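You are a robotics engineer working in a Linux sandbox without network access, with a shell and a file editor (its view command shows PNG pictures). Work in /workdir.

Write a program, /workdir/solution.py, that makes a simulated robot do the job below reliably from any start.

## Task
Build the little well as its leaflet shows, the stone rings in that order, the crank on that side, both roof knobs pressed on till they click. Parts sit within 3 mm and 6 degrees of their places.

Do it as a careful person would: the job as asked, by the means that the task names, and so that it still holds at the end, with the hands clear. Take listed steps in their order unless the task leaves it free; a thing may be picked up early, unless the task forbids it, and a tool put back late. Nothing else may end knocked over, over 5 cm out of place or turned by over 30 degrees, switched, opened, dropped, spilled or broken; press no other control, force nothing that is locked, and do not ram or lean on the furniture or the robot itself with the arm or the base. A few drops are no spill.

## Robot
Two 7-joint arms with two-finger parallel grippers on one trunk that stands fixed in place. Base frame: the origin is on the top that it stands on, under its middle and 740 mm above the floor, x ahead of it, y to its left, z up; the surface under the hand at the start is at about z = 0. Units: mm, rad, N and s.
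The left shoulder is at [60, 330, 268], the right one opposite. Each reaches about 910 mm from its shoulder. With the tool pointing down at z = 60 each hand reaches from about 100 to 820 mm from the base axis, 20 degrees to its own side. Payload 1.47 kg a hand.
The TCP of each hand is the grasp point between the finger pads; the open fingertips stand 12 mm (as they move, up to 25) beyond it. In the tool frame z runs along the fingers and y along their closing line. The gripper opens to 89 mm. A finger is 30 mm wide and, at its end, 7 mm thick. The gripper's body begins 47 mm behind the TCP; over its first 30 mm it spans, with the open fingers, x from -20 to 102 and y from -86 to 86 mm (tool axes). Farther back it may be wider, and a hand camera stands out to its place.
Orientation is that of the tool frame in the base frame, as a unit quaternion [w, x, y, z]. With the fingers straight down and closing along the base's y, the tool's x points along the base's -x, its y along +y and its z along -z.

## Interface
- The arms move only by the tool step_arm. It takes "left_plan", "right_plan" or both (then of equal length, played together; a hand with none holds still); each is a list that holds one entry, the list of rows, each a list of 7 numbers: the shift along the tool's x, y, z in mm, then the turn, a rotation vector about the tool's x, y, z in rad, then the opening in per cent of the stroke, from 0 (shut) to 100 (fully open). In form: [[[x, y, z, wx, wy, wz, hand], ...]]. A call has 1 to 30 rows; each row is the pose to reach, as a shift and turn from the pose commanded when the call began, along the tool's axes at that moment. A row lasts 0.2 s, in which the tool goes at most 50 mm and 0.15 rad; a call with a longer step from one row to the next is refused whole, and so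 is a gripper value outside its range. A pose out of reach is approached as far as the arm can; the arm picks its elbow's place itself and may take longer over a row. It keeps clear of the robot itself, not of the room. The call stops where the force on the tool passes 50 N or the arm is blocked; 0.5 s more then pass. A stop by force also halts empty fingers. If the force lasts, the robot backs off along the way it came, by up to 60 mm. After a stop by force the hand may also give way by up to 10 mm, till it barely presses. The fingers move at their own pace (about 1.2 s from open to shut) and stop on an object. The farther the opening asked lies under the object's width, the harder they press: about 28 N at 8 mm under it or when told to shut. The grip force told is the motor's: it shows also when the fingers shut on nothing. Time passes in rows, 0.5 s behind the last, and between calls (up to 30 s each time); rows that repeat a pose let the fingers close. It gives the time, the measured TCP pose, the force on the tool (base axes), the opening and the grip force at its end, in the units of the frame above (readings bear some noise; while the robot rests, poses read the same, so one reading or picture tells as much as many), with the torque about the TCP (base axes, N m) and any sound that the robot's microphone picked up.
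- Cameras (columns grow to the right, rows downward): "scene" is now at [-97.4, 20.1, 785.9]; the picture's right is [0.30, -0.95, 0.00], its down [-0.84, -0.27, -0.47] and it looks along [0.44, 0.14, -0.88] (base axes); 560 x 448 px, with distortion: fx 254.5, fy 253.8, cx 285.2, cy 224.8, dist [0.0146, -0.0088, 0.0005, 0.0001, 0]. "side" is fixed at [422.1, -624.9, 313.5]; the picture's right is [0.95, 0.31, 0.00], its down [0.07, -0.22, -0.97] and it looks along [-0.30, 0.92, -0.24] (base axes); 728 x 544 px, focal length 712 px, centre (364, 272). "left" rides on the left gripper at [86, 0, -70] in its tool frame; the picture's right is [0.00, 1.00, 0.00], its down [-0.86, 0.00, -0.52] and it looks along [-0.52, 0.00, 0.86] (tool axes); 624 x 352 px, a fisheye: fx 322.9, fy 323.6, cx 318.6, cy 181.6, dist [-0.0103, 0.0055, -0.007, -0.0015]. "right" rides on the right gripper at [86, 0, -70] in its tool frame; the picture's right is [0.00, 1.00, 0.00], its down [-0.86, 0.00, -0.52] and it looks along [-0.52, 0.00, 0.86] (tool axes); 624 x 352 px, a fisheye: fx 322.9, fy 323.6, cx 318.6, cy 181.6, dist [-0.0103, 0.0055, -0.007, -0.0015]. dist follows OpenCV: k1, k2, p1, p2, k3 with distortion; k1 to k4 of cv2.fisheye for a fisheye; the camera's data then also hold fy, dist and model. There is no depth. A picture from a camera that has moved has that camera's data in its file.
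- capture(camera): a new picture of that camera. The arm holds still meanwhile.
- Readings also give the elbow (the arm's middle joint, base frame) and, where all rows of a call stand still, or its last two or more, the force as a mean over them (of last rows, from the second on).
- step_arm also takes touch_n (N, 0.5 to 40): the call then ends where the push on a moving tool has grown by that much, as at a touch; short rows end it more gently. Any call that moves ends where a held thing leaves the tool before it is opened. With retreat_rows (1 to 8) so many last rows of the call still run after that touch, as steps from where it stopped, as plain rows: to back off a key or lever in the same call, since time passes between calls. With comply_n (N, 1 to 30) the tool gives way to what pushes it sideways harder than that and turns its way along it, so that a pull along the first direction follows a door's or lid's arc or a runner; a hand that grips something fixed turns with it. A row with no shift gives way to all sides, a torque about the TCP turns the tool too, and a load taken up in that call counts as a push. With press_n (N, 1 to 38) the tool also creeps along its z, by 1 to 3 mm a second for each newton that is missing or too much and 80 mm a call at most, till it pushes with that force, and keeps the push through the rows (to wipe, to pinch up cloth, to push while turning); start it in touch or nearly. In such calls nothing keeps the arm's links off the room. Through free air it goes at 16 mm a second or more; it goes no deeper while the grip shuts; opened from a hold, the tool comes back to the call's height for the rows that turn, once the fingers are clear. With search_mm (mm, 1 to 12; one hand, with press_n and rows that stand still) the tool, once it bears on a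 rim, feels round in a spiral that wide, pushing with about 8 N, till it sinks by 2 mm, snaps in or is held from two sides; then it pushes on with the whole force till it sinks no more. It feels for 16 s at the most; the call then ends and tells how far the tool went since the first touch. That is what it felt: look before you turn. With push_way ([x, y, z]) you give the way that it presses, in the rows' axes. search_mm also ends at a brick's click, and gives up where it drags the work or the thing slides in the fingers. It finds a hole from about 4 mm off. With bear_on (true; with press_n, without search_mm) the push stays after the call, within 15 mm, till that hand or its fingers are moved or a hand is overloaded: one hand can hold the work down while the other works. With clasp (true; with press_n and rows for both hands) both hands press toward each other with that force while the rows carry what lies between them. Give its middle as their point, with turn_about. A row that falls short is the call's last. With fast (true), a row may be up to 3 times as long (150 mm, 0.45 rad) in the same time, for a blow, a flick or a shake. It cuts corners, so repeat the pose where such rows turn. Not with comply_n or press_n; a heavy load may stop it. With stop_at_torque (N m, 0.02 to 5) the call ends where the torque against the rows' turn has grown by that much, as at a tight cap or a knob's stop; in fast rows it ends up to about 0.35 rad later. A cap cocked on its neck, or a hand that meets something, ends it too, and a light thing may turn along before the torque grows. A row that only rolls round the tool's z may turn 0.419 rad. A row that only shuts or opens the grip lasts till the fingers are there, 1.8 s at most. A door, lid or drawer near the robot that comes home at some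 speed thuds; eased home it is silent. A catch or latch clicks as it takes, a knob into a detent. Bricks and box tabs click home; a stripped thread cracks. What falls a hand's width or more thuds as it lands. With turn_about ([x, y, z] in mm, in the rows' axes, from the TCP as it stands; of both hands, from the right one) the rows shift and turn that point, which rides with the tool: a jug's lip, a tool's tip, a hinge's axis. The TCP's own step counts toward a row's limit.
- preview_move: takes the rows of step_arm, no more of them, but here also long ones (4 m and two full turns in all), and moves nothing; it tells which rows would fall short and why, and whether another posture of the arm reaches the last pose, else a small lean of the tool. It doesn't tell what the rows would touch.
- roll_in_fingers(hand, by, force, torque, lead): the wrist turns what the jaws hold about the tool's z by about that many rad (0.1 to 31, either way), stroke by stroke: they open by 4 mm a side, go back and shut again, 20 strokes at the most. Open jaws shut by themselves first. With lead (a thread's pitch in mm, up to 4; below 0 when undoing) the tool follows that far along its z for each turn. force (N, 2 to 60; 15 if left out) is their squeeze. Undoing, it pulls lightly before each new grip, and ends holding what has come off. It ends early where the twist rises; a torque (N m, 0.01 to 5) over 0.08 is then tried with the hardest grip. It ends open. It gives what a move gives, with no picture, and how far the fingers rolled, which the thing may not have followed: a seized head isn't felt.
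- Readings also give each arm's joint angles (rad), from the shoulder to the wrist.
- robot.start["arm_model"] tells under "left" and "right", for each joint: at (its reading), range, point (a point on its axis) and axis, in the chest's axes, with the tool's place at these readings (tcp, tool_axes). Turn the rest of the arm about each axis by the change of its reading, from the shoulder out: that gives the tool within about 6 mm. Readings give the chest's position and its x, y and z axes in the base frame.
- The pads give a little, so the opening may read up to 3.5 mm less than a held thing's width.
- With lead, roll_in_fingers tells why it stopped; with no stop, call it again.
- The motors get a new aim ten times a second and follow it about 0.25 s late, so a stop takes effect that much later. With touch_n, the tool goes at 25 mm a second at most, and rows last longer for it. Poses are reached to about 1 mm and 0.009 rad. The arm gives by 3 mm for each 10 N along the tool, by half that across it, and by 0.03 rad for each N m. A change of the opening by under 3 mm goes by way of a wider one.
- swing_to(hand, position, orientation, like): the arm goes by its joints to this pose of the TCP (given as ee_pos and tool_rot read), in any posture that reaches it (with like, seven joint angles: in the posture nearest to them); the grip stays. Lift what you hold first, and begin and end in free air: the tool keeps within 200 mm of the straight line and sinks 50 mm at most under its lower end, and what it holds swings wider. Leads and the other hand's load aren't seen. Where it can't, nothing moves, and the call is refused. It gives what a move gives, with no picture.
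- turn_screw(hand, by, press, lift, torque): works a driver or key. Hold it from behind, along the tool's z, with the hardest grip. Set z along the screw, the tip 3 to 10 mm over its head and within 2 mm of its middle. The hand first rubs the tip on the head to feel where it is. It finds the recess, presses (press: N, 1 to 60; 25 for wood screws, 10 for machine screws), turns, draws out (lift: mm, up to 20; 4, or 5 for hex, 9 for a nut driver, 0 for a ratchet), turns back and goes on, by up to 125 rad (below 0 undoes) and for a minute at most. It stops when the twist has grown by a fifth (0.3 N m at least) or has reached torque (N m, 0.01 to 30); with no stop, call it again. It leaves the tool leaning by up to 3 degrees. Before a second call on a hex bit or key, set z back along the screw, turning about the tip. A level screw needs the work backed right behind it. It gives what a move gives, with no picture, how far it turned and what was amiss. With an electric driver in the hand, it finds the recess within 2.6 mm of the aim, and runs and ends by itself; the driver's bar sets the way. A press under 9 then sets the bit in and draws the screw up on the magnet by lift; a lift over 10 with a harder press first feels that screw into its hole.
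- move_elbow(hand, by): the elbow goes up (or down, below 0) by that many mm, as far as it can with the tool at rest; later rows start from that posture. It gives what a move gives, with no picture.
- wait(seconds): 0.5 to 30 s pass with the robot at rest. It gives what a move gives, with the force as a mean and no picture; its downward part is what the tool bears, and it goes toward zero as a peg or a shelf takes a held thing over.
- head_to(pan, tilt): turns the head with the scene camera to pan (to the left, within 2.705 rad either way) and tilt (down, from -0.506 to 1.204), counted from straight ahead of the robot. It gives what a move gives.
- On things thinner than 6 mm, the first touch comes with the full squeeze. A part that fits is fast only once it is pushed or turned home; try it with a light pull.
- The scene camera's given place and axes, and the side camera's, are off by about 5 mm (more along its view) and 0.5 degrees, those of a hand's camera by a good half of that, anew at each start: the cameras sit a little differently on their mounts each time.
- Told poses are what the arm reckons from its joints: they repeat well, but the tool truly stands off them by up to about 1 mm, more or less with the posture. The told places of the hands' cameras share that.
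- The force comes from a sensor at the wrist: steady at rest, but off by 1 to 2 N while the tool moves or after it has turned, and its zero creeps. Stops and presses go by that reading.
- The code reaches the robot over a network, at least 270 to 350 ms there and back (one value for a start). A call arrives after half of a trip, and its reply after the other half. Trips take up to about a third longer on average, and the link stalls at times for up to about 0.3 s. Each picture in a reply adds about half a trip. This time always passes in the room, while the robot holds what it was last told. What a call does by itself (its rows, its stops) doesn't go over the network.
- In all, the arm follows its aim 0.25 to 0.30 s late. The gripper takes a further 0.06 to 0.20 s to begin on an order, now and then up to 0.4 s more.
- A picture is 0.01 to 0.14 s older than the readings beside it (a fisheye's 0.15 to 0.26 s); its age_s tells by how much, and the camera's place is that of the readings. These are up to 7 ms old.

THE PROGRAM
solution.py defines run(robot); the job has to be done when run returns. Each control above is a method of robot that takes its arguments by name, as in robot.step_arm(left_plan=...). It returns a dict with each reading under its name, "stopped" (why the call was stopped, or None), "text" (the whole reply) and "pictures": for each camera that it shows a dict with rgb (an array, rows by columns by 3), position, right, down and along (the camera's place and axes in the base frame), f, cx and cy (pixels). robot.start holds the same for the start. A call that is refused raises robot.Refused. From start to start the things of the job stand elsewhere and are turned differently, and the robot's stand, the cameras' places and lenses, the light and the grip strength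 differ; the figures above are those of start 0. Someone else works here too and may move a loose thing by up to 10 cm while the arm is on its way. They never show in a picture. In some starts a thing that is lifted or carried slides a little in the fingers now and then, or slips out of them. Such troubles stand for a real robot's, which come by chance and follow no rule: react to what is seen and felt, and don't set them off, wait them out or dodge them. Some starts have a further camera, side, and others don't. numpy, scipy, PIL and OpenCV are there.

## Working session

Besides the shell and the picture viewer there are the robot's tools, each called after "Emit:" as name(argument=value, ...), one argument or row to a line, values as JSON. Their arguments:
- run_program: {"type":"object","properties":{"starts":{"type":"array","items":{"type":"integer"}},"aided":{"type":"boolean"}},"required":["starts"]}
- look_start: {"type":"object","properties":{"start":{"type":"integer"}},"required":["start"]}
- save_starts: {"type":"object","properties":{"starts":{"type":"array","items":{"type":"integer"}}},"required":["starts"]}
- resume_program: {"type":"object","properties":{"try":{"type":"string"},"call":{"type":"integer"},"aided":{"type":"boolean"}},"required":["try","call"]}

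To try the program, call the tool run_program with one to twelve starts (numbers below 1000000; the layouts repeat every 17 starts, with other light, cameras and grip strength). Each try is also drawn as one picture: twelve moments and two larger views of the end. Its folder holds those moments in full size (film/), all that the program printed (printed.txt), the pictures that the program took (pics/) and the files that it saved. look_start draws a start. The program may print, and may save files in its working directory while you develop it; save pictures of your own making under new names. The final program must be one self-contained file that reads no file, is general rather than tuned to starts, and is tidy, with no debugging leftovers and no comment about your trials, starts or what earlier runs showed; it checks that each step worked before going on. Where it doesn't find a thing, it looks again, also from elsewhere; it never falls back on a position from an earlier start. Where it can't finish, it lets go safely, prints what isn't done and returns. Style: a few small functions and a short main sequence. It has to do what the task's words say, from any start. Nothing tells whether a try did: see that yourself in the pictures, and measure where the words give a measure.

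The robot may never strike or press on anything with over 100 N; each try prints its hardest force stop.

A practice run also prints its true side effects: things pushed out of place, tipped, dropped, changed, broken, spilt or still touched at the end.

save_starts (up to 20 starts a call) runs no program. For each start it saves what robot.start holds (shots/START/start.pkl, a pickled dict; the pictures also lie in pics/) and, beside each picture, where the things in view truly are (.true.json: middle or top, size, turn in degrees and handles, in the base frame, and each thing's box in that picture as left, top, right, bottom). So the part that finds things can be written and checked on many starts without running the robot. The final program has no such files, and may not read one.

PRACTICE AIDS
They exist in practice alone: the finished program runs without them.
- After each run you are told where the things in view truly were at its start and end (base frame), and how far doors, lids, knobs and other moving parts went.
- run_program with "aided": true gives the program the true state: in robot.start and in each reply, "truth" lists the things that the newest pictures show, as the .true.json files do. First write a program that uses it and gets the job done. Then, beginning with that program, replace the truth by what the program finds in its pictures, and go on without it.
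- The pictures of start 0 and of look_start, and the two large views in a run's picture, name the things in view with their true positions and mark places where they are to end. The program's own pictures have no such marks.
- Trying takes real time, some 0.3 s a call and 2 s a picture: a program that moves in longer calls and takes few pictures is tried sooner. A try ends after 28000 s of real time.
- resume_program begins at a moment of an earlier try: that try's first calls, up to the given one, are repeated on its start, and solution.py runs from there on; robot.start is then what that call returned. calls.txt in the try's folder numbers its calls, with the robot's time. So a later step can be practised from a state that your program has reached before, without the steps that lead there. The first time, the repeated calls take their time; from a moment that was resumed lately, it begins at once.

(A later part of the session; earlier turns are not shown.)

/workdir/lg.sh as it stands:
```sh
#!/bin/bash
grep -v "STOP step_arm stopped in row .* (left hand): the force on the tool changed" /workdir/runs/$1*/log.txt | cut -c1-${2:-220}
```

Emit:
run_program(
  starts=[85,86,87,89,90,92,94,96,97,98,99,134],
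  aided=true,
)

```text
start 85: the simulator could not run this start; take another

start 86: the simulator could not run this start; take another

start 87: the program ran to its end; ended at 2275 s after 658 calls; force stops 0; side effects: none; picture: runs/026_start87/film.png
truly, at the start (base frame, mm): grey stone ring middle [376.0, 60.0, 6.0], turned -15.0 degrees; cream stone ring middle [170.0, 302.0, 6.0], turned -48.0 degrees; grey stone ring middle [413.0, -27.0, 6.0], turned 144.0 degrees; red stone ring middle [174.0, 96.0, 6.0], turned -31.0 degrees; well post middle [268.0, 327.0, 84.0], turned -171.0 degrees; well post middle [328.0, 336.0, 84.0], turned -171.0 degrees; windlass middle [442.0, 204.0, 6.0], turned -96.0 degrees; tie beam middle [451.0, 362.0, 5.0], turned -177.0 degrees; well roof middle [419.0, 452.0, 18.0], turned 14.0 degrees; toy pail middle [491.0, 49.0, 17.0], turned 3.0 degrees; roof knob middle [482.0, -22.0, 9.0], turned 129.0 degrees; roof knob middle [372.0, 194.0, 9.0], turned 6.0 degrees; post block middle [299.0, 325.0, 12.0], turned 99.0 degrees; well leaflet middle [630.0, 200.0, 133.0], turned -90.0 degrees; well base middle [286.0, 200.0, 30.0], turned -90.0 degrees; burner cap middle [456.0, -185.0, 7.0], turned 90.0 degrees
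truly, at the end (base frame, mm): grey stone ring middle [295.0, 200.0, 20.0], turned 0.0 degrees; cream stone ring middle [294.0, 200.0, 32.0], turned -63.0 degrees; grey stone ring middle [294.0, 200.0, 44.0], turned 158.0 degrees; red stone ring middle [295.0, 200.0, 56.0], turned -1.0 degrees; well post middle [300.0, 252.0, 92.0], turned -90.0 degrees; well post middle [300.0, 148.0, 92.0], turned -90.0 degrees; windlass middle [300.0, 188.0, 94.0], turned -90.0 degrees; tie beam middle [307.0, 199.0, 131.0], turned 90.0 degrees; well roof middle [306.0, 200.0, 146.0], turned -90.0 degrees; toy pail middle [254.0, 244.0, 31.0], turned -89.0 degrees; roof knob middle [306.0, 252.0, 173.0], turned 69.0 degrees; roof knob middle [306.0, 148.0, 173.0], turned -10.0 degrees; gas ring middle [346.0, -440.0, 42.0], turned -90.0 degrees; post block middle [299.0, 325.0, 12.0], turned 99.0 degrees; well base middle [286.0, 200.0, 30.0], turned -90.0 degrees; pan support middle [301.0, -225.0, 25.0], turned 92.0 degrees
Trying anew: the pail slipped out of the fingers
Trying anew: the post slipped out of the fingers
Trying anew: didn't find the post
Trying anew: the post didn't go in
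Trying anew: the roof slipped out of the fingers

start 89: the program ran to its end; ended at 1757 s after 596 calls; force stops 0; side effects: none; picture: runs/026_start89/film.png
truly, at the start (base frame, mm): grey stone ring middle [260.0, 63.0, 6.0], turned -99.0 degrees; cream stone ring middle [136.0, 224.0, 6.0], turned 173.0 degrees; grey stone ring middle [458.0, -31.0, 6.0], turned 145.0 degrees; red stone ring middle [361.0, -31.0, 6.0], turned 111.0 degrees; well post middle [181.0, 345.0, 84.0], turned 164.0 degrees; well post middle [239.0, 328.0, 84.0], turned 164.0 degrees; windlass middle [434.0, 108.0, 6.0], turned -103.0 degrees; tie beam middle [425.0, 290.0, 5.0], turned 11.0 degrees; well roof middle [413.0, 441.0, 18.0], turned 149.0 degrees; toy pail middle [141.0, -9.0, 17.0], turned 71.0 degrees; roof knob middle [463.0, -113.0, 9.0], turned -179.0 degrees; roof knob middle [166.0, 78.0, 9.0], turned -96.0 degrees; well leaflet middle [618.0, 203.0, 133.0], turned -92.0 degrees; well base middle [286.0, 200.0, 30.0], turned -90.0 degrees; burner cap middle [456.0, -185.0, 7.0], turned 90.0 degrees; post block middle [208.0, 331.0, 12.0], turned 74.0 degrees
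truly, at the end (base frame, mm): grey stone ring middle [295.0, 201.0, 20.0], turned -69.0 degrees; cream stone ring middle [295.0, 200.0, 32.0], turned -52.0 degrees; grey stone ring middle [294.0, 199.0, 44.0], turned 160.0 degrees; red stone ring middle [294.0, 200.0, 56.0], turned 125.0 degrees; well post middle [300.0, 252.0, 92.0], turned -90.0 degrees; well post middle [300.0, 148.0, 92.0], turned -90.0 degrees; windlass middle [300.0, 189.0, 94.0], turned -90.0 degrees; tie beam middle [307.0, 199.0, 131.0], turned -90.0 degrees; well roof middle [306.0, 200.0, 146.0], turned 90.0 degrees; toy pail middle [255.0, 245.0, 31.0], turned 85.0 degrees; roof knob middle [306.0, 148.0, 173.0], turned -149.0 degrees; roof knob middle [306.0, 252.0, 173.0], turned -171.0 degrees; gas ring middle [346.0, -440.0, 42.0], turned -90.0 degrees; well base middle [286.0, 200.0, 30.0], turned -90.0 degrees; post block middle [208.0, 331.0, 12.0], turned 74.0 degrees; pan support middle [301.0, -225.0, 25.0], turned 92.0 degrees
Trying anew: the pail doesn't sit right
Trying anew: the post slipped out of the fingers
Trying anew: the post slipped out of the fingers
Trying anew: the beam slipped out of the fingers
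Trying anew: the roof slipped out of the fingers

start 90: the simulator could not run this start; take another

start 92: the program ran to its end; ended at 1140 s after 363 calls; force stops 0; side effects: none; picture: runs/026_start92/film.png
truly, at the start (base frame, mm): grey stone ring middle [290.0, -53.0, 6.0], turned 5.0 degrees; cream stone ring middle [97.0, 123.0, 6.0], turned -33.0 degrees; grey stone ring middle [338.0, 138.0, 6.0], turned -91.0 degrees; red stone ring middle [120.0, -113.0, 6.0], turned 173.0 degrees; well post middle [177.0, 277.0, 84.0], turned -179.0 degrees; well post middle [237.0, 278.0, 84.0], turned -179.0 degrees; windlass middle [397.0, 144.0, 6.0], turned -90.0 degrees; tie beam middle [447.0, 160.0, 5.0], turned 88.0 degrees; well roof middle [267.0, 383.0, 18.0], turned 20.0 degrees; toy pail middle [436.0, -53.0, 17.0], turned 63.0 degrees; roof knob middle [338.0, 31.0, 9.0], turned -166.0 degrees; roof knob middle [378.0, -16.0, 9.0], turned 145.0 degrees; well leaflet middle [580.0, 150.0, 133.0], turned -90.0 degrees; well base middle [236.0, 150.0, 30.0], turned -90.0 degrees; post block middle [207.0, 271.0, 12.0], turned 91.0 degrees; burner cap middle [406.0, -235.0, 7.0], turned 90.0 degrees
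truly, at the end (base frame, mm): grey stone ring middle [245.0, 150.0, 20.0], turned 49.0 degrees; cream stone ring middle [245.0, 151.0, 32.0], turned -32.0 degrees; grey stone ring middle [244.0, 150.0, 44.0], turned 44.0 degrees; red stone ring middle [244.0, 150.0, 56.0], turned -128.0 degrees; well post middle [95.0, 252.0, 6.0], turned -107.0 degrees; well post middle [250.0, 98.0, 93.0], turned -90.0 degrees; windlass middle [397.0, 144.0, 6.0], turned -90.0 degrees; tie beam middle [447.0, 160.0, 5.0], turned 88.0 degrees; well roof middle [267.0, 383.0, 18.0], turned 20.0 degrees; toy pail middle [205.0, 194.0, 31.0], turned -90.0 degrees; roof knob middle [338.0, 31.0, 9.0], turned -166.0 degrees; roof knob middle [378.0, -16.0, 9.0], turned 145.0 degrees; gas ring middle [296.0, -490.0, 42.0], turned -90.0 degrees; burner crown middle [406.0, -325.0, 11.0], turned -20.0 degrees; pan support middle [251.0, -275.0, 25.0], turned 92.0 degrees; post block middle [207.0, 272.0, 12.0], turned 90.0 degrees
Trying anew: the post slipped out of the fingers
Trying anew: the post slipped out of the fingers
Trying anew: a move fell short
Trying anew: a move fell short
Trying anew: a move fell short
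Trying anew: a move fell short
Trying anew: a move fell short
Trying anew: a move fell short
Trying anew: a move fell short
Trying anew: a move fell short
Trying anew: a move fell short
Not done: gave up on the post; left to fit: post, windlass, beam, roof, knob, knob

start 94: the program ran to its end; ended at 1738 s after 593 calls; force stops 0; side effects: none; picture: runs/026_start94/film.png
truly, at the start (base frame, mm): grey stone ring middle [386.0, -2.0, 6.0], turned 102.0 degrees; cream stone ring middle [121.0, 8.0, 6.0], turned -17.0 degrees; grey stone ring middle [298.0, 19.0, 6.0], turned -71.0 degrees; red stone ring middle [216.0, -83.0, 6.0], turned 117.0 degrees; well post middle [200.0, 313.0, 84.0], turned -178.0 degrees; well post middle [260.0, 315.0, 84.0], turned -178.0 degrees; windlass middle [396.0, 144.0, 6.0], turned -90.0 degrees; tie beam middle [325.0, 239.0, 5.0], turned 89.0 degrees; well roof middle [375.0, 387.0, 18.0], turned -164.0 degrees; toy pail middle [413.0, 267.0, 17.0], turned 82.0 degrees; roof knob middle [138.0, 66.0, 9.0], turned 52.0 degrees; roof knob middle [154.0, -142.0, 9.0], turned -77.0 degrees; well leaflet middle [575.0, 156.0, 133.0], turned -91.0 degrees; burner cap middle [406.0, -235.0, 7.0], turned 90.0 degrees; burner crown middle [406.0, -325.0, 11.0], turned -20.0 degrees; pan support middle [251.0, -275.0, 25.0], turned 92.0 degrees
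truly, at the end (base frame, mm): grey stone ring middle [245.0, 149.0, 20.0], turned -115.0 degrees; cream stone ring middle [244.0, 149.0, 32.0], turned -106.0 degrees; grey stone ring middle [244.0, 150.0, 44.0], turned -41.0 degrees; red stone ring middle [245.0, 150.0, 56.0], turned 19.0 degrees; well post middle [250.0, 202.0, 92.0], turned -90.0 degrees; well post middle [249.0, 98.0, 92.0], turned -90.0 degrees; windlass middle [243.0, 138.0, 102.0], turned -90.0 degrees; tie beam middle [257.0, 150.0, 131.0], turned 90.0 degrees; well roof middle [256.0, 150.0, 146.0], turned 90.0 degrees; toy pail middle [204.0, 194.0, 31.0], turned 91.0 degrees; roof knob middle [256.0, 201.0, 173.0], turned 142.0 degrees; roof knob middle [256.0, 98.0, 173.0], turned -81.0 degrees; gas ring middle [296.0, -490.0, 42.0], turned -90.0 degrees; burner crown middle [406.0, -325.0, 11.0], turned -20.0 degrees; pan support middle [251.0, -275.0, 25.0], turned 92.0 degrees; post block middle [231.0, 308.0, 12.0], turned 92.0 degrees
Trying anew: the grey ring isn't between the fingers
Trying anew: the red ring slipped out of the fingers
Trying anew: the windlass slipped out of the fingers
Trying anew: touched something on the way to the windlass
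Trying anew: the beam slipped out of the fingers
Trying anew: the knob slipped out of the fingers
Trying anew: the knob slipped out of the fingers

start 96: the program ran to its end; ended at 1531 s after 499 calls; force stops 0; side effects: none; picture: runs/026_start96/film.png
truly, at the start (base frame, mm): grey stone ring middle [359.0, -66.0, 6.0], turned -22.0 degrees; cream stone ring middle [160.0, 195.0, 6.0], turned -56.0 degrees; grey stone ring middle [335.0, 54.0, 6.0], turned 84.0 degrees; red stone ring middle [38.0, 93.0, 6.0], turned -11.0 degrees; well post middle [237.0, 330.0, 84.0], turned -176.0 degrees; well post middle [297.0, 334.0, 84.0], turned -176.0 degrees; windlass middle [432.0, 212.0, 6.0], turned -60.0 degrees; tie beam middle [436.0, 310.0, 5.0], turned 176.0 degrees; well roof middle [222.0, 428.0, 18.0], turned -17.0 degrees; toy pail middle [242.0, 15.0, 17.0], turned -59.0 degrees; roof knob middle [191.0, 98.0, 9.0], turned 128.0 degrees; roof knob middle [401.0, 18.0, 9.0], turned -67.0 degrees; burner cap middle [456.0, -185.0, 7.0], turned 90.0 degrees; post block middle [267.0, 326.0, 12.0], turned 94.0 degrees; well leaflet middle [638.0, 188.0, 133.0], turned -89.0 degrees; well base middle [286.0, 200.0, 30.0], turned -90.0 degrees
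truly, at the end (base frame, mm): grey stone ring middle [295.0, 200.0, 20.0], turned 8.0 degrees; cream stone ring middle [294.0, 200.0, 32.0], turned -56.0 degrees; grey stone ring middle [294.0, 200.0, 44.0], turned 101.0 degrees; red stone ring middle [294.0, 200.0, 56.0], turned 16.0 degrees; well post middle [299.0, 252.0, 92.0], turned -90.0 degrees; well post middle [300.0, 148.0, 92.0], turned -90.0 degrees; windlass middle [289.0, 188.0, 94.0], turned -90.0 degrees; tie beam middle [307.0, 200.0, 131.0], turned 90.0 degrees; well roof middle [306.0, 200.0, 146.0], turned -90.0 degrees; toy pail middle [255.0, 245.0, 31.0], turned 86.0 degrees; roof knob middle [306.0, 148.0, 173.0], turned 142.0 degrees; roof knob middle [306.0, 252.0, 173.0], turned -41.0 degrees; gas ring middle [346.0, -440.0, 42.0], turned -90.0 degrees; post block middle [267.0, 325.0, 12.0], turned 94.0 degrees; well base middle [286.0, 200.0, 30.0], turned -90.0 degrees; pan support middle [301.0, -225.0, 25.0], turned 92.0 degrees
Trying anew: the pail slipped out of the fingers
Trying anew: the windlass slipped out of the fingers
Trying anew: the roof slipped out of the fingers
Trying anew: the knob slipped out of the fingers

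start 97: the program ran to its end; ended at 2253 s after 726 calls; force stops 0; side effects: none; picture: runs/026_start97/film.png
truly, at the start (base frame, mm): grey stone ring middle [386.0, 43.0, 6.0], turned -53.0 degrees; cream stone ring middle [241.0, 3.0, 6.0], turned -90.0 degrees; grey stone ring middle [158.0, 336.0, 6.0], turned 80.0 degrees; red stone ring middle [387.0, 198.0, 6.0], turned -83.0 degrees; well post middle [248.0, 379.0, 84.0], turned -167.0 degrees; well post middle [307.0, 393.0, 84.0], turned -167.0 degrees; windlass middle [471.0, 116.0, 6.0], turned -90.0 degrees; tie beam middle [408.0, 319.0, 5.0], turned 134.0 degrees; well roof middle [423.0, 457.0, 18.0], turned -10.0 degrees; toy pail middle [335.0, -80.0, 17.0], turned -26.0 degrees; roof knob middle [222.0, 56.0, 9.0], turned 98.0 degrees; roof knob middle [182.0, -47.0, 9.0], turned 48.0 degrees; burner cap middle [456.0, -185.0, 7.0], turned 90.0 degrees; well base middle [286.0, 200.0, 30.0], turned -90.0 degrees; well leaflet middle [633.0, 203.0, 133.0], turned -90.0 degrees; burner crown middle [456.0, -275.0, 11.0], turned -20.0 degrees
truly, at the end (base frame, mm): grey stone ring middle [295.0, 200.0, 20.0], turned -38.0 degrees; cream stone ring middle [295.0, 200.0, 32.0], turned -15.0 degrees; grey stone ring middle [295.0, 200.0, 44.0], turned 90.0 degrees; red stone ring middle [294.0, 200.0, 56.0], turned -83.0 degrees; well post middle [300.0, 148.0, 92.0], turned -91.0 degrees; windlass middle [289.0, 189.0, 94.0], turned -90.0 degrees; tie beam middle [307.0, 199.0, 131.0], turned 90.0 degrees; well roof middle [307.0, 200.0, 146.0], turned -90.0 degrees; toy pail middle [254.0, 245.0, 31.0], turned -90.0 degrees; roof knob middle [306.0,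 252.0, 173.0], turned -127.0 degrees; roof knob middle [306.0, 148.0, 173.0], turned 108.0 degrees; gas ring middle [346.0, -440.0, 42.0], turned -90.0 degrees; well base middle [286.0, 200.0, 30.0], turned -90.0 degrees; post block middle [279.0, 380.0, 12.0], turned 103.0 degrees; pan support middle [301.0, -225.0, 25.0], turned 92.0 degrees; burner crown middle [456.0, -275.0, 11.0], turned -20.0 degrees
Trying anew: the grey ring has turned in the fingers
Trying anew: the post didn't go in
Trying anew: touched something on the way to the post
Trying anew: touched something on the way to the post
Trying anew: touched something on the way to the post
Trying anew: touched something on the way to the post
Trying anew: the post didn't go in
Trying anew: the windlass slipped out of the fingers
Trying anew: the beam slipped out of the fingers

start 98: the program ran to its end; ended at 1278 s after 511 calls; force stops 0; side effects: none; picture: runs/026_start98/film.png
truly, at the start (base frame, mm): grey stone ring middle [268.0, -70.0, 6.0], turned -19.0 degrees; cream stone ring middle [98.0, 155.0, 6.0], turned -177.0 degrees; grey stone ring middle [164.0, 367.0, 6.0], turned 66.0 degrees; red stone ring middle [339.0, 42.0, 6.0], turned 70.0 degrees; well post middle [237.0, 334.0, 84.0], turned 178.0 degrees; well post middle [297.0, 332.0, 84.0], turned 178.0 degrees; windlass middle [445.0, 132.0, 6.0], turned -89.0 degrees; tie beam middle [498.0, 326.0, 5.0], turned -81.0 degrees; well roof middle [352.0, 444.0, 18.0], turned 120.0 degrees; toy pail middle [385.0, 133.0, 17.0], turned -86.0 degrees; roof knob middle [379.0, 287.0, 9.0], turned 117.0 degrees; roof knob middle [480.0, -81.0, 9.0], turned -99.0 degrees; burner cap middle [456.0,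 -185.0, 7.0], turned 90.0 degrees; burner crown middle [456.0, -275.0, 11.0], turned -20.0 degrees; pan support middle [301.0, -225.0, 25.0], turned 92.0 degrees; post block middle [267.0, 327.0, 12.0], turned 88.0 degrees
truly, at the end (base frame, mm): grey stone ring middle [294.0, 200.0, 20.0], turned 26.0 degrees; cream stone ring middle [294.0, 201.0, 32.0], turned -162.0 degrees; grey stone ring middle [294.0, 200.0, 44.0], turned 85.0 degrees; red stone ring middle [293.0, 200.0, 56.0], turned 88.0 degrees; well post middle [300.0, 148.0, 92.0], turned -90.0 degrees; well post middle [300.0, 252.0, 92.0], turned -90.0 degrees; windlass middle [300.0, 188.0, 94.0], turned -90.0 degrees; tie beam middle [307.0, 200.0, 131.0], turned -90.0 degrees; well roof middle [306.0, 199.0, 146.0], turned 90.0 degrees; toy pail middle [254.0, 244.0, 31.0], turned -91.0 degrees; roof knob middle [306.0, 148.0, 173.0], turned 117.0 degrees; roof knob middle [306.0, 252.0, 173.0], turned -68.0 degrees; gas ring middle [346.0, -440.0, 42.0], turned -90.0 degrees; post block middle [267.0, 327.0, 12.0], turned 87.0 degrees; well base middle [286.0, 200.0, 30.0], turned -90.0 degrees; pan support middle [301.0, -225.0, 25.0], turned 92.0 degrees
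Trying anew: the grey ring slipped out of the fingers
Trying anew: the post slipped out of the fingers
Trying anew: the beam slipped out of the fingers

start 99: the program did not end by itself; ended at 742 s after 236 calls; force stops 0; side effects: none; picture: runs/026_start99/film.png
truly, at the start (base frame, mm): grey stone ring middle [465.0, 32.0, 6.0], turned -82.0 degrees; cream stone ring middle [137.0, 255.0, 6.0], turned -91.0 degrees; grey stone ring middle [130.0, 29.0, 6.0], turned -55.0 degrees; red stone ring middle [244.0, 93.0, 6.0], turned -176.0 degrees; well post middle [207.0, 385.0, 84.0], turned -149.0 degrees; well post middle [259.0, 416.0, 84.0], turned -149.0 degrees; windlass middle [466.0, 278.0, 6.0], turned -85.0 degrees; tie beam middle [480.0, 494.0, 5.0], turned 73.0 degrees; well roof middle [378.0, 485.0, 18.0], turned -100.0 degrees; toy pail middle [406.0, 90.0, 17.0], turned 100.0 degrees; roof knob middle [278.0, -7.0, 9.0], turned 48.0 degrees; roof knob middle [410.0, 194.0, 9.0], turned 89.0 degrees; burner cap middle [456.0, -135.0, 7.0], turned 90.0 degrees; well leaflet middle [631.0, 231.0, 133.0], turned -91.0 degrees; burner crown middle [456.0, -225.0, 11.0], turned -20.0 degrees; pan support middle [301.0, -175.0, 25.0], turned 92.0 degrees
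truly, at the end (base frame, mm): grey stone ring middle [295.0, 250.0, 20.0], turned 23.0 degrees; cream stone ring middle [128.0, 346.0, 6.0], turned -99.0 degrees; grey stone ring middle [130.0, 29.0, 6.0], turned -55.0 degrees; red stone ring middle [244.0, 93.0, 6.0], turned -176.0 degrees; well post middle [207.0, 385.0, 84.0], turned -149.0 degrees; well post middle [259.0, 416.0, 84.0], turned -149.0 degrees; windlass middle [466.0, 278.0, 6.0], turned -85.0 degrees; tie beam middle [480.0, 494.0, 5.0], turned 73.0 degrees; well roof middle [378.0, 485.0, 18.0], turned -100.0 degrees; toy pail middle [406.0, 90.0, 17.0], turned 100.0 degrees; roof knob middle [278.0, -7.0, 9.0], turned 48.0 degrees; roof knob middle [410.0, 194.0, 9.0], turned 89.0 degrees; post block middle [236.0, 395.0, 12.0], turned 121.0 degrees; well base middle [286.0, 250.0, 30.0], turned -90.0 degrees; well leaflet middle [631.0, 231.0, 133.0], turned -91.0 degrees; gas ring middle [346.0, -390.0, 42.0], turned -90.0 degrees
Trying anew: the cream ring isn't between the fingers
Trying anew: didn't find the cream ring
Trying anew: didn't find the cream ring
Trying anew: didn't find the cream ring

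start 134: the program ran to its end; ended at 952 s after 337 calls; force stops 0; side effects: wish roof is still touched; picture: runs/026_start134/film.png
truly, at the start (base frame, mm): grey stone ring middle [270.0, -13.0, 6.0], turned -81.0 degrees; cream stone ring middle [343.0, 54.0, 6.0], turned -93.0 degrees; grey stone ring middle [127.0, 45.0, 6.0], turned -46.0 degrees; red stone ring middle [139.0, 147.0, 6.0], turned -90.0 degrees; well post middle [274.0, 363.0, 84.0], turned -172.0 degrees; well post middle [333.0, 372.0, 84.0], turned -172.0 degrees; windlass middle [411.0, 226.0, 6.0], turned -118.0 degrees; tie beam middle [491.0, 205.0, 5.0], turned 90.0 degrees; well roof middle [511.0, 467.0, 18.0], turned 20.0 degrees; toy pail middle [282.0, 79.0, 17.0], turned -19.0 degrees; roof knob middle [163.0, 320.0, 9.0], turned 5.0 degrees; roof knob middle [138.0, -18.0, 9.0], turned -150.0 degrees; post block middle [304.0, 361.0, 12.0], turned 98.0 degrees; well leaflet middle [622.0, 172.0, 133.0], turned -91.0 degrees; burner cap middle [456.0, -185.0, 7.0], turned 90.0 degrees; burner crown middle [456.0, -275.0, 11.0], turned -20.0 degrees
truly, at the end (base frame, mm): grey stone ring middle [294.0, 200.0, 20.0], turned -51.0 degrees; cream stone ring middle [294.0, 200.0, 32.0], turned -64.0 degrees; grey stone ring middle [295.0, 201.0, 44.0], turned -1.0 degrees; red stone ring middle [294.0, 201.0, 56.0], turned -75.0 degrees; well post middle [300.0, 252.0, 93.0], turned -90.0 degrees; well post middle [300.0, 148.0, 93.0], turned -90.0 degrees; windlass middle [300.0, 189.0, 94.0], turned -90.0 degrees; tie beam middle [307.0, 200.0, 131.0], turned 90.0 degrees; well roof middle [510.0, 467.0, 91.0], turned 18.0 degrees; toy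 pail middle [254.0, 245.0, 31.0], turned -90.0 degrees; roof knob middle [163.0, 320.0, 9.0], turned 5.0 degrees; roof knob middle [138.0, -18.0, 9.0], turned -150.0 degrees; post block middle [304.0, 361.0, 12.0], turned 98.0 degrees; well leaflet middle [622.0, 172.0, 133.0], turned -91.0 degrees; gas ring middle [346.0, -440.0, 42.0], turned -90.0 degrees; well base middle [286.0, 200.0, 30.0], turned -90.0 degrees
Trying anew: the post slipped out of the fingers
Trying anew: the roof slipped out of the fingers
Trying anew: a move was stopped: stopped in row 1 (left hand): the arm was blocked (forearm on something outside); the commanded pose is now the measured one
Trying anew: found no clear way
Trying anew: found no clear way
Trying anew: found no clear way
Trying anew: found no clear way
Trying anew: found no clear way
Trying anew: found no clear way
Trying anew: found no clear way
Trying anew: found no clear way
Not done: gave up on the roof; left to fit: roof, knob, knob
Couldn't withdraw: found no clear way
```

```bash
cd /workdir; ./lg.sh 026_start134 200 | sed -n '/STEP 9/,$p' | head -50; grep -n "wall" runs/026_start134/log.txt | head -3; tail -22 runs/026_start134/calls.txt | cut -c1-200
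```

```text
== STEP 9 roof clock 642.80 cpu 184.52 call 294
offer roof 10.25 roof 0.00
hold roof cost 13.85 ready True lean 16.00 [ 0.33 -0.   56.63]
look roof 0.33 [-0.75 -0.34 -0.04] other 0.09 [498.7  509.02   0.     0.     0.    20.13]
between 0.48 of 0.53 0.66 [-0.22 -0.23  0.08] hold [-22.29   3.93 158.61]
shut 14.00 spin 0.00
INDUCED DROP roof lifted [511.  468.2 129.2]
TROUBLE the roof slipped out of the fingers 664.60 [511.2 468.2 128.9]
find roof [False, False] 0 0.00 None
hunch roof 1 0.46 [509.66 469.48   0.     0.     0.    18.54]
above 0.48 [510.37 469.08   0.     0.     0.    18.57]
examined 3 views [(np.float64(0.44), 0), (np.float64(0.44), 0), (np.float64(0.44), 0), (np.float64(0.2), 0), (np.float64(0.19), 0), (np.float64(0.09), 0)]
find roof [True, False] 1 0.44 [510.27 468.97   0.     0.     0.    18.55]
    truth well roof [510. 468.  18.] 19.00 0
offer roof 15.47 roof 0.00
hold roof cost 22.14 ready True lean 32.00 [-3.76  0.   57.62]
look roof 0.32 [-0.91 -0.63 -0.03] other 0.32 [509.6  468.09   0.     0.     0.    18.53]
between 0.42 of 0.57 0.95 [ 0.9   0.03 -0.02] hold [ -5.17 -31.72 -18.04]
shut 14.00 spin 0.00
  TEXT the left forearm leant on something, up to 43 N
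  STOP step_arm stopped in row 1 (left hand): the arm was blocked (forearm on something outside); the commanded pose is now the measured one opening 14.00
TROUBLE a move was stopped: stopped in row 1 (left hand): the arm was blocked (forearm on something outside); the commanded pose is now the measured one 735.40 [506.6 464.6  58.9]
  TEXT the left forearm leant on something, up to 6 N
    truth-mine in tool [0.54 0.59 0.85] yaw -0.14 tilt 0
hold firm 0.49 [0.36 0.73 0.28] slid 0.48 [0.15 0.63 0.14] 
TROUBLE found no clear way 737.50 [506.4 465.1 131.1]
    truth-mine in tool [ 0.11 -0.17  0.5 ] yaw -0.06 tilt 0
hold firm 0.50 [ 0.21 -0.02  0.03] slid 0.50 [0.15 0.37 0.02] 
TROUBLE found no clear way 737.50 [506.4 465.1 131.1]
    truth-mine in tool [-0.1  -0.15  0.25] yaw -0.08 tilt 0
hold firm 0.48 [-0.06  0.08 -0.01] slid 0.49 [-0.09  0.13 -0.02] 
TROUBLE found no clear way 737.50 [506.4 465.1 131.1]
    truth-mine in tool [-0.03 -0.24  0.17] yaw -0.01 tilt 0
hold firm 0.50 [-0.02 -0.02  0.01] slid 0.50 [-0.    0.04  0.03] 
TROUBLE found no clear way 737.50 [506.4 465.1 131.1]
    truth-mine in tool [-0.02 -0.23  0.14] yaw -0.02 tilt 0
hold firm 0.49 [-0.02  0.02 -0.01] slid 0.49 [0.   0.01 0.02] 
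TROUBLE found no clear way 737.50 [506.4 465.1 131.1]
    truth-mine in tool [-0.   -0.25  0.12] yaw -0.01 tilt 0
hold firm 0.50 [ 0.02 -0.02  0.02] slid 0.50 [0.04 0.01 0.05] 
TROUBLE found no clear way 737.50 [506.4 465.1 131.1]
    truth-mine in tool [-0.03 -0.24  0.11] yaw 0.01 tilt 0
hold firm 0.49 [-0.01  0.03 -0.02] slid 0.49 [ 0.01 -0.05 -0.  ] 
TROUBLE found no clear way 737.50 [506.4 465.1 131.1]
    truth-mine in tool [-0.01 -0.26  0.14] yaw 0.01 tilt 0
hold firm 0.49 [ 0.04 -0.    0.07] slid 0.49 [0.05 0.01 0.09] 
TROUBLE found no clear way 737.50 [506.4 465.1 131.1]
FAILED gave up on the roof
    truth-mine in tool [-0.07 -0.27  0.14] yaw -0.01 tilt 0
hold firm 0.49 [-0.05 -0.02 -0.06] slid 0.49 [-0.06  0.01 -0.06] 
15:wall 538 base [285.94 201.67  -0.01   0.18   0.37 -90.19] 6
316 702.1 s swing_to
317 702.5 s capture
318 711.7 s swing_to
319 715.5 s swing_to
320 717.0 s step_arm
321 717.3 s capture
322 727.4 s step_arm
323 730.1 s step_arm
324 730.4 s capture
325 732.8 s step_arm
326 733.2 s capture
327 735.4 s step_arm
328 737.5 s step_arm
329 737.8 s capture
330 738.3 s capture
331 768.8 s capture
332 799.3 s capture
333 829.8 s capture
334 860.3 s capture
335 890.8 s capture
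336 921.2 s capture
337 951.7 s capture
```

```bash
cd /workdir && ./lg.sh 026_start99 170 | sed -n '/STEP 1 /,$p' | grep -v "0.00 None" | head -50; tail -5 runs/026_start99/printed.txt; tail -3 runs/026_start99/calls.txt | cut -c1-200; ls runs/026_start99
```

```text
== STEP 1 cream ring clock 151.60 cpu 59.08 call 50
offer cream ring 59.77 cream ring 0.12
hold cream ring cost 59.56 ready True lean 32.00 [ 1.78 -1.78 28.64]
look cream ring 0.39 [ 1.14 -1.1   0.  ] other 0.39 [136.64 254.41   0.     0.     0.     0.  ]
between 0.09 of 0.48 1.00 [-1.85 -0.74  0.08] hold [ -37.47  -15.52 -130.68]
TROUBLE the cream ring isn't between the fingers 167.10 [138.3 252.5  28.6]
hunch cream ring 0 0.39 [136.65 254.4    0.     0.     0.     0.  ]
above 0.07 [171.34 362.36   2.81   4.32  -5.7    0.05]
find cream ring [True, False] 0 0.07 [171.34 362.36   2.81   4.32  -5.7    0.05]
hunch cream ring 1 0.15 [136.29 313.62   0.     0.     0.    41.77]
above 0.16 [153.47 346.91   0.     0.     0.    94.84]
find cream ring [False, True] 1 0.16 [153.47 346.91   0.     0.     0.    94.84]
find cream ring [True, False] 2 0.09 [256.9  547.38   0.     0.     0.     0.  ]
find cream ring [False, True] 3 0.12 [265.75 477.35   0.     0.     0.    65.06]
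find cream ring [True, False] 4 0.08 [500.76 132.22   0.     0.     0.     0.  ]
hunch cream ring 5 0.14 [153.25 358.52   0.     0.     0.    96.06]
above 0.23 [258.99 342.02   0.     0.     0.   179.2 ]
examined 4 views [(np.float64(0.05), 0), (np.float64(0.05), 0), (np.float64(0.04), 0), (np.float64(0.03), 11), (np.float64(0.03), 10), (np.float64(0.02), 0)]
find cream ring [False, True] 5 0.05 [255.39 342.01   0.     0.     0.   179.26]
find cream ring [False, True] 6 0.08 [522.09 219.46   0.     0.     0.    88.39]
hunch cream ring 7 0.12 [467.54 249.46  13.69   8.68 -30.3   93.32]
above 0.13 [533.38 355.03   0.01  -0.92   0.89  92.16]
find cream ring [False, True] 7 0.13 [533.38 355.03   0.01  -0.92   0.89  92.16]
hunch cream ring 0 0.13 [552.13 437.19  19.66 -67.41  -1.73 166.44]
above 0.07 [564.28 403.18  32.71 -39.86 -29.42  88.92]
find cream ring [False, True] 0 0.07 [564.28 403.18  32.71 -39.86 -29.42  88.92]
find cream ring [True, False] 1 0.09 [485.59 233.54   7.74  10.69  12.4   -0.22]
find cream ring [False, True] 2 0.09 [161.24 338.06   0.     0.     0.   107.29]
find cream ring [True, False] 3 0.08 [484.41 233.92   8.28   9.79  13.74  -0.35]
find cream ring [False, True] 4 0.08 [159.72 339.63   0.     0.     0.    94.5 ]
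hunch cream ring 5 0.14 [153.98 355.41   0.     0.     0.    99.56]
above 0.15 [271.43 465.5    0.     0.     0.    74.6 ]
find cream ring [False, True] 5 0.15 [271.43 465.5    0.     0.     0.    74.6 ]
hunch cream ring 6 0.17 [455.66 309.77  17.23   3.36   3.65  96.55]
above 0.11 [464.01 260.18  16.06  -7.57 -12.    95.23]
find cream ring [False, True] 6 0.11 [464.01 260.18  16.06  -7.57 -12.    95.23]
find cream ring [True, False] 7 0.05 [183.84  59.73   0.     0.     0.     0.  ]
TROUBLE didn't find the cream ring 368.10 [431.2 441.2 208.1]
hunch cream ring 0 0.14 [453.5  318.51  16.78   2.79   1.89  97.09]
above 0.13 [532.5  269.98   1.89   4.62 -16.2   80.2 ]
find cream ring [False, True] 0 0.13 [532.5  269.98   1.89   4.62 -16.2   80.2 ]
hunch cream ring 1 0.30 [569.6  436.95  46.93 -67.59   0.02 165.94]
above 0.09 [571.77 365.37  64.71  -3.03 -42.77  -1.44]
find cream ring [True, False] 1 0.09 [571.77 365.37  64.71  -3.03 -42.77  -1.44]
hunch cream ring 2 0.23 [297.01 342.57   0.     0.     0.    -0.34]
above 0.07 [440.91 331.94   5.41  12.7  -26.42  82.29]
find cream ring [False, True] 2 0.07 [440.91 331.94   5.41  12.7  -26.42  82.29]
hunch cream ring 3 0.15 [535.54 381.8    1.07 -11.65   4.47  89.52]
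above 0.10 [473.52 465.13  11.29  -2.9   -2.54  69.36]
find cream ring [False, True] 3 0.10 [473.52 465.13  11.29  -2.9   -2.54  69.36]
Trying anew: the cream ring isn't between the fingers
Trying anew: didn't find the cream ring
Trying anew: didn't find the cream ring
Trying anew: didn't find the cream ring
234 737.7 s swing_to
235 741.6 s swing_to
236 742.1 s capture
all.pks
calls.txt
exam.pks
film
film.png
log.txt
pics
printed.txt
record.pks
solution.py
state0.pkl
state1.pkl
```

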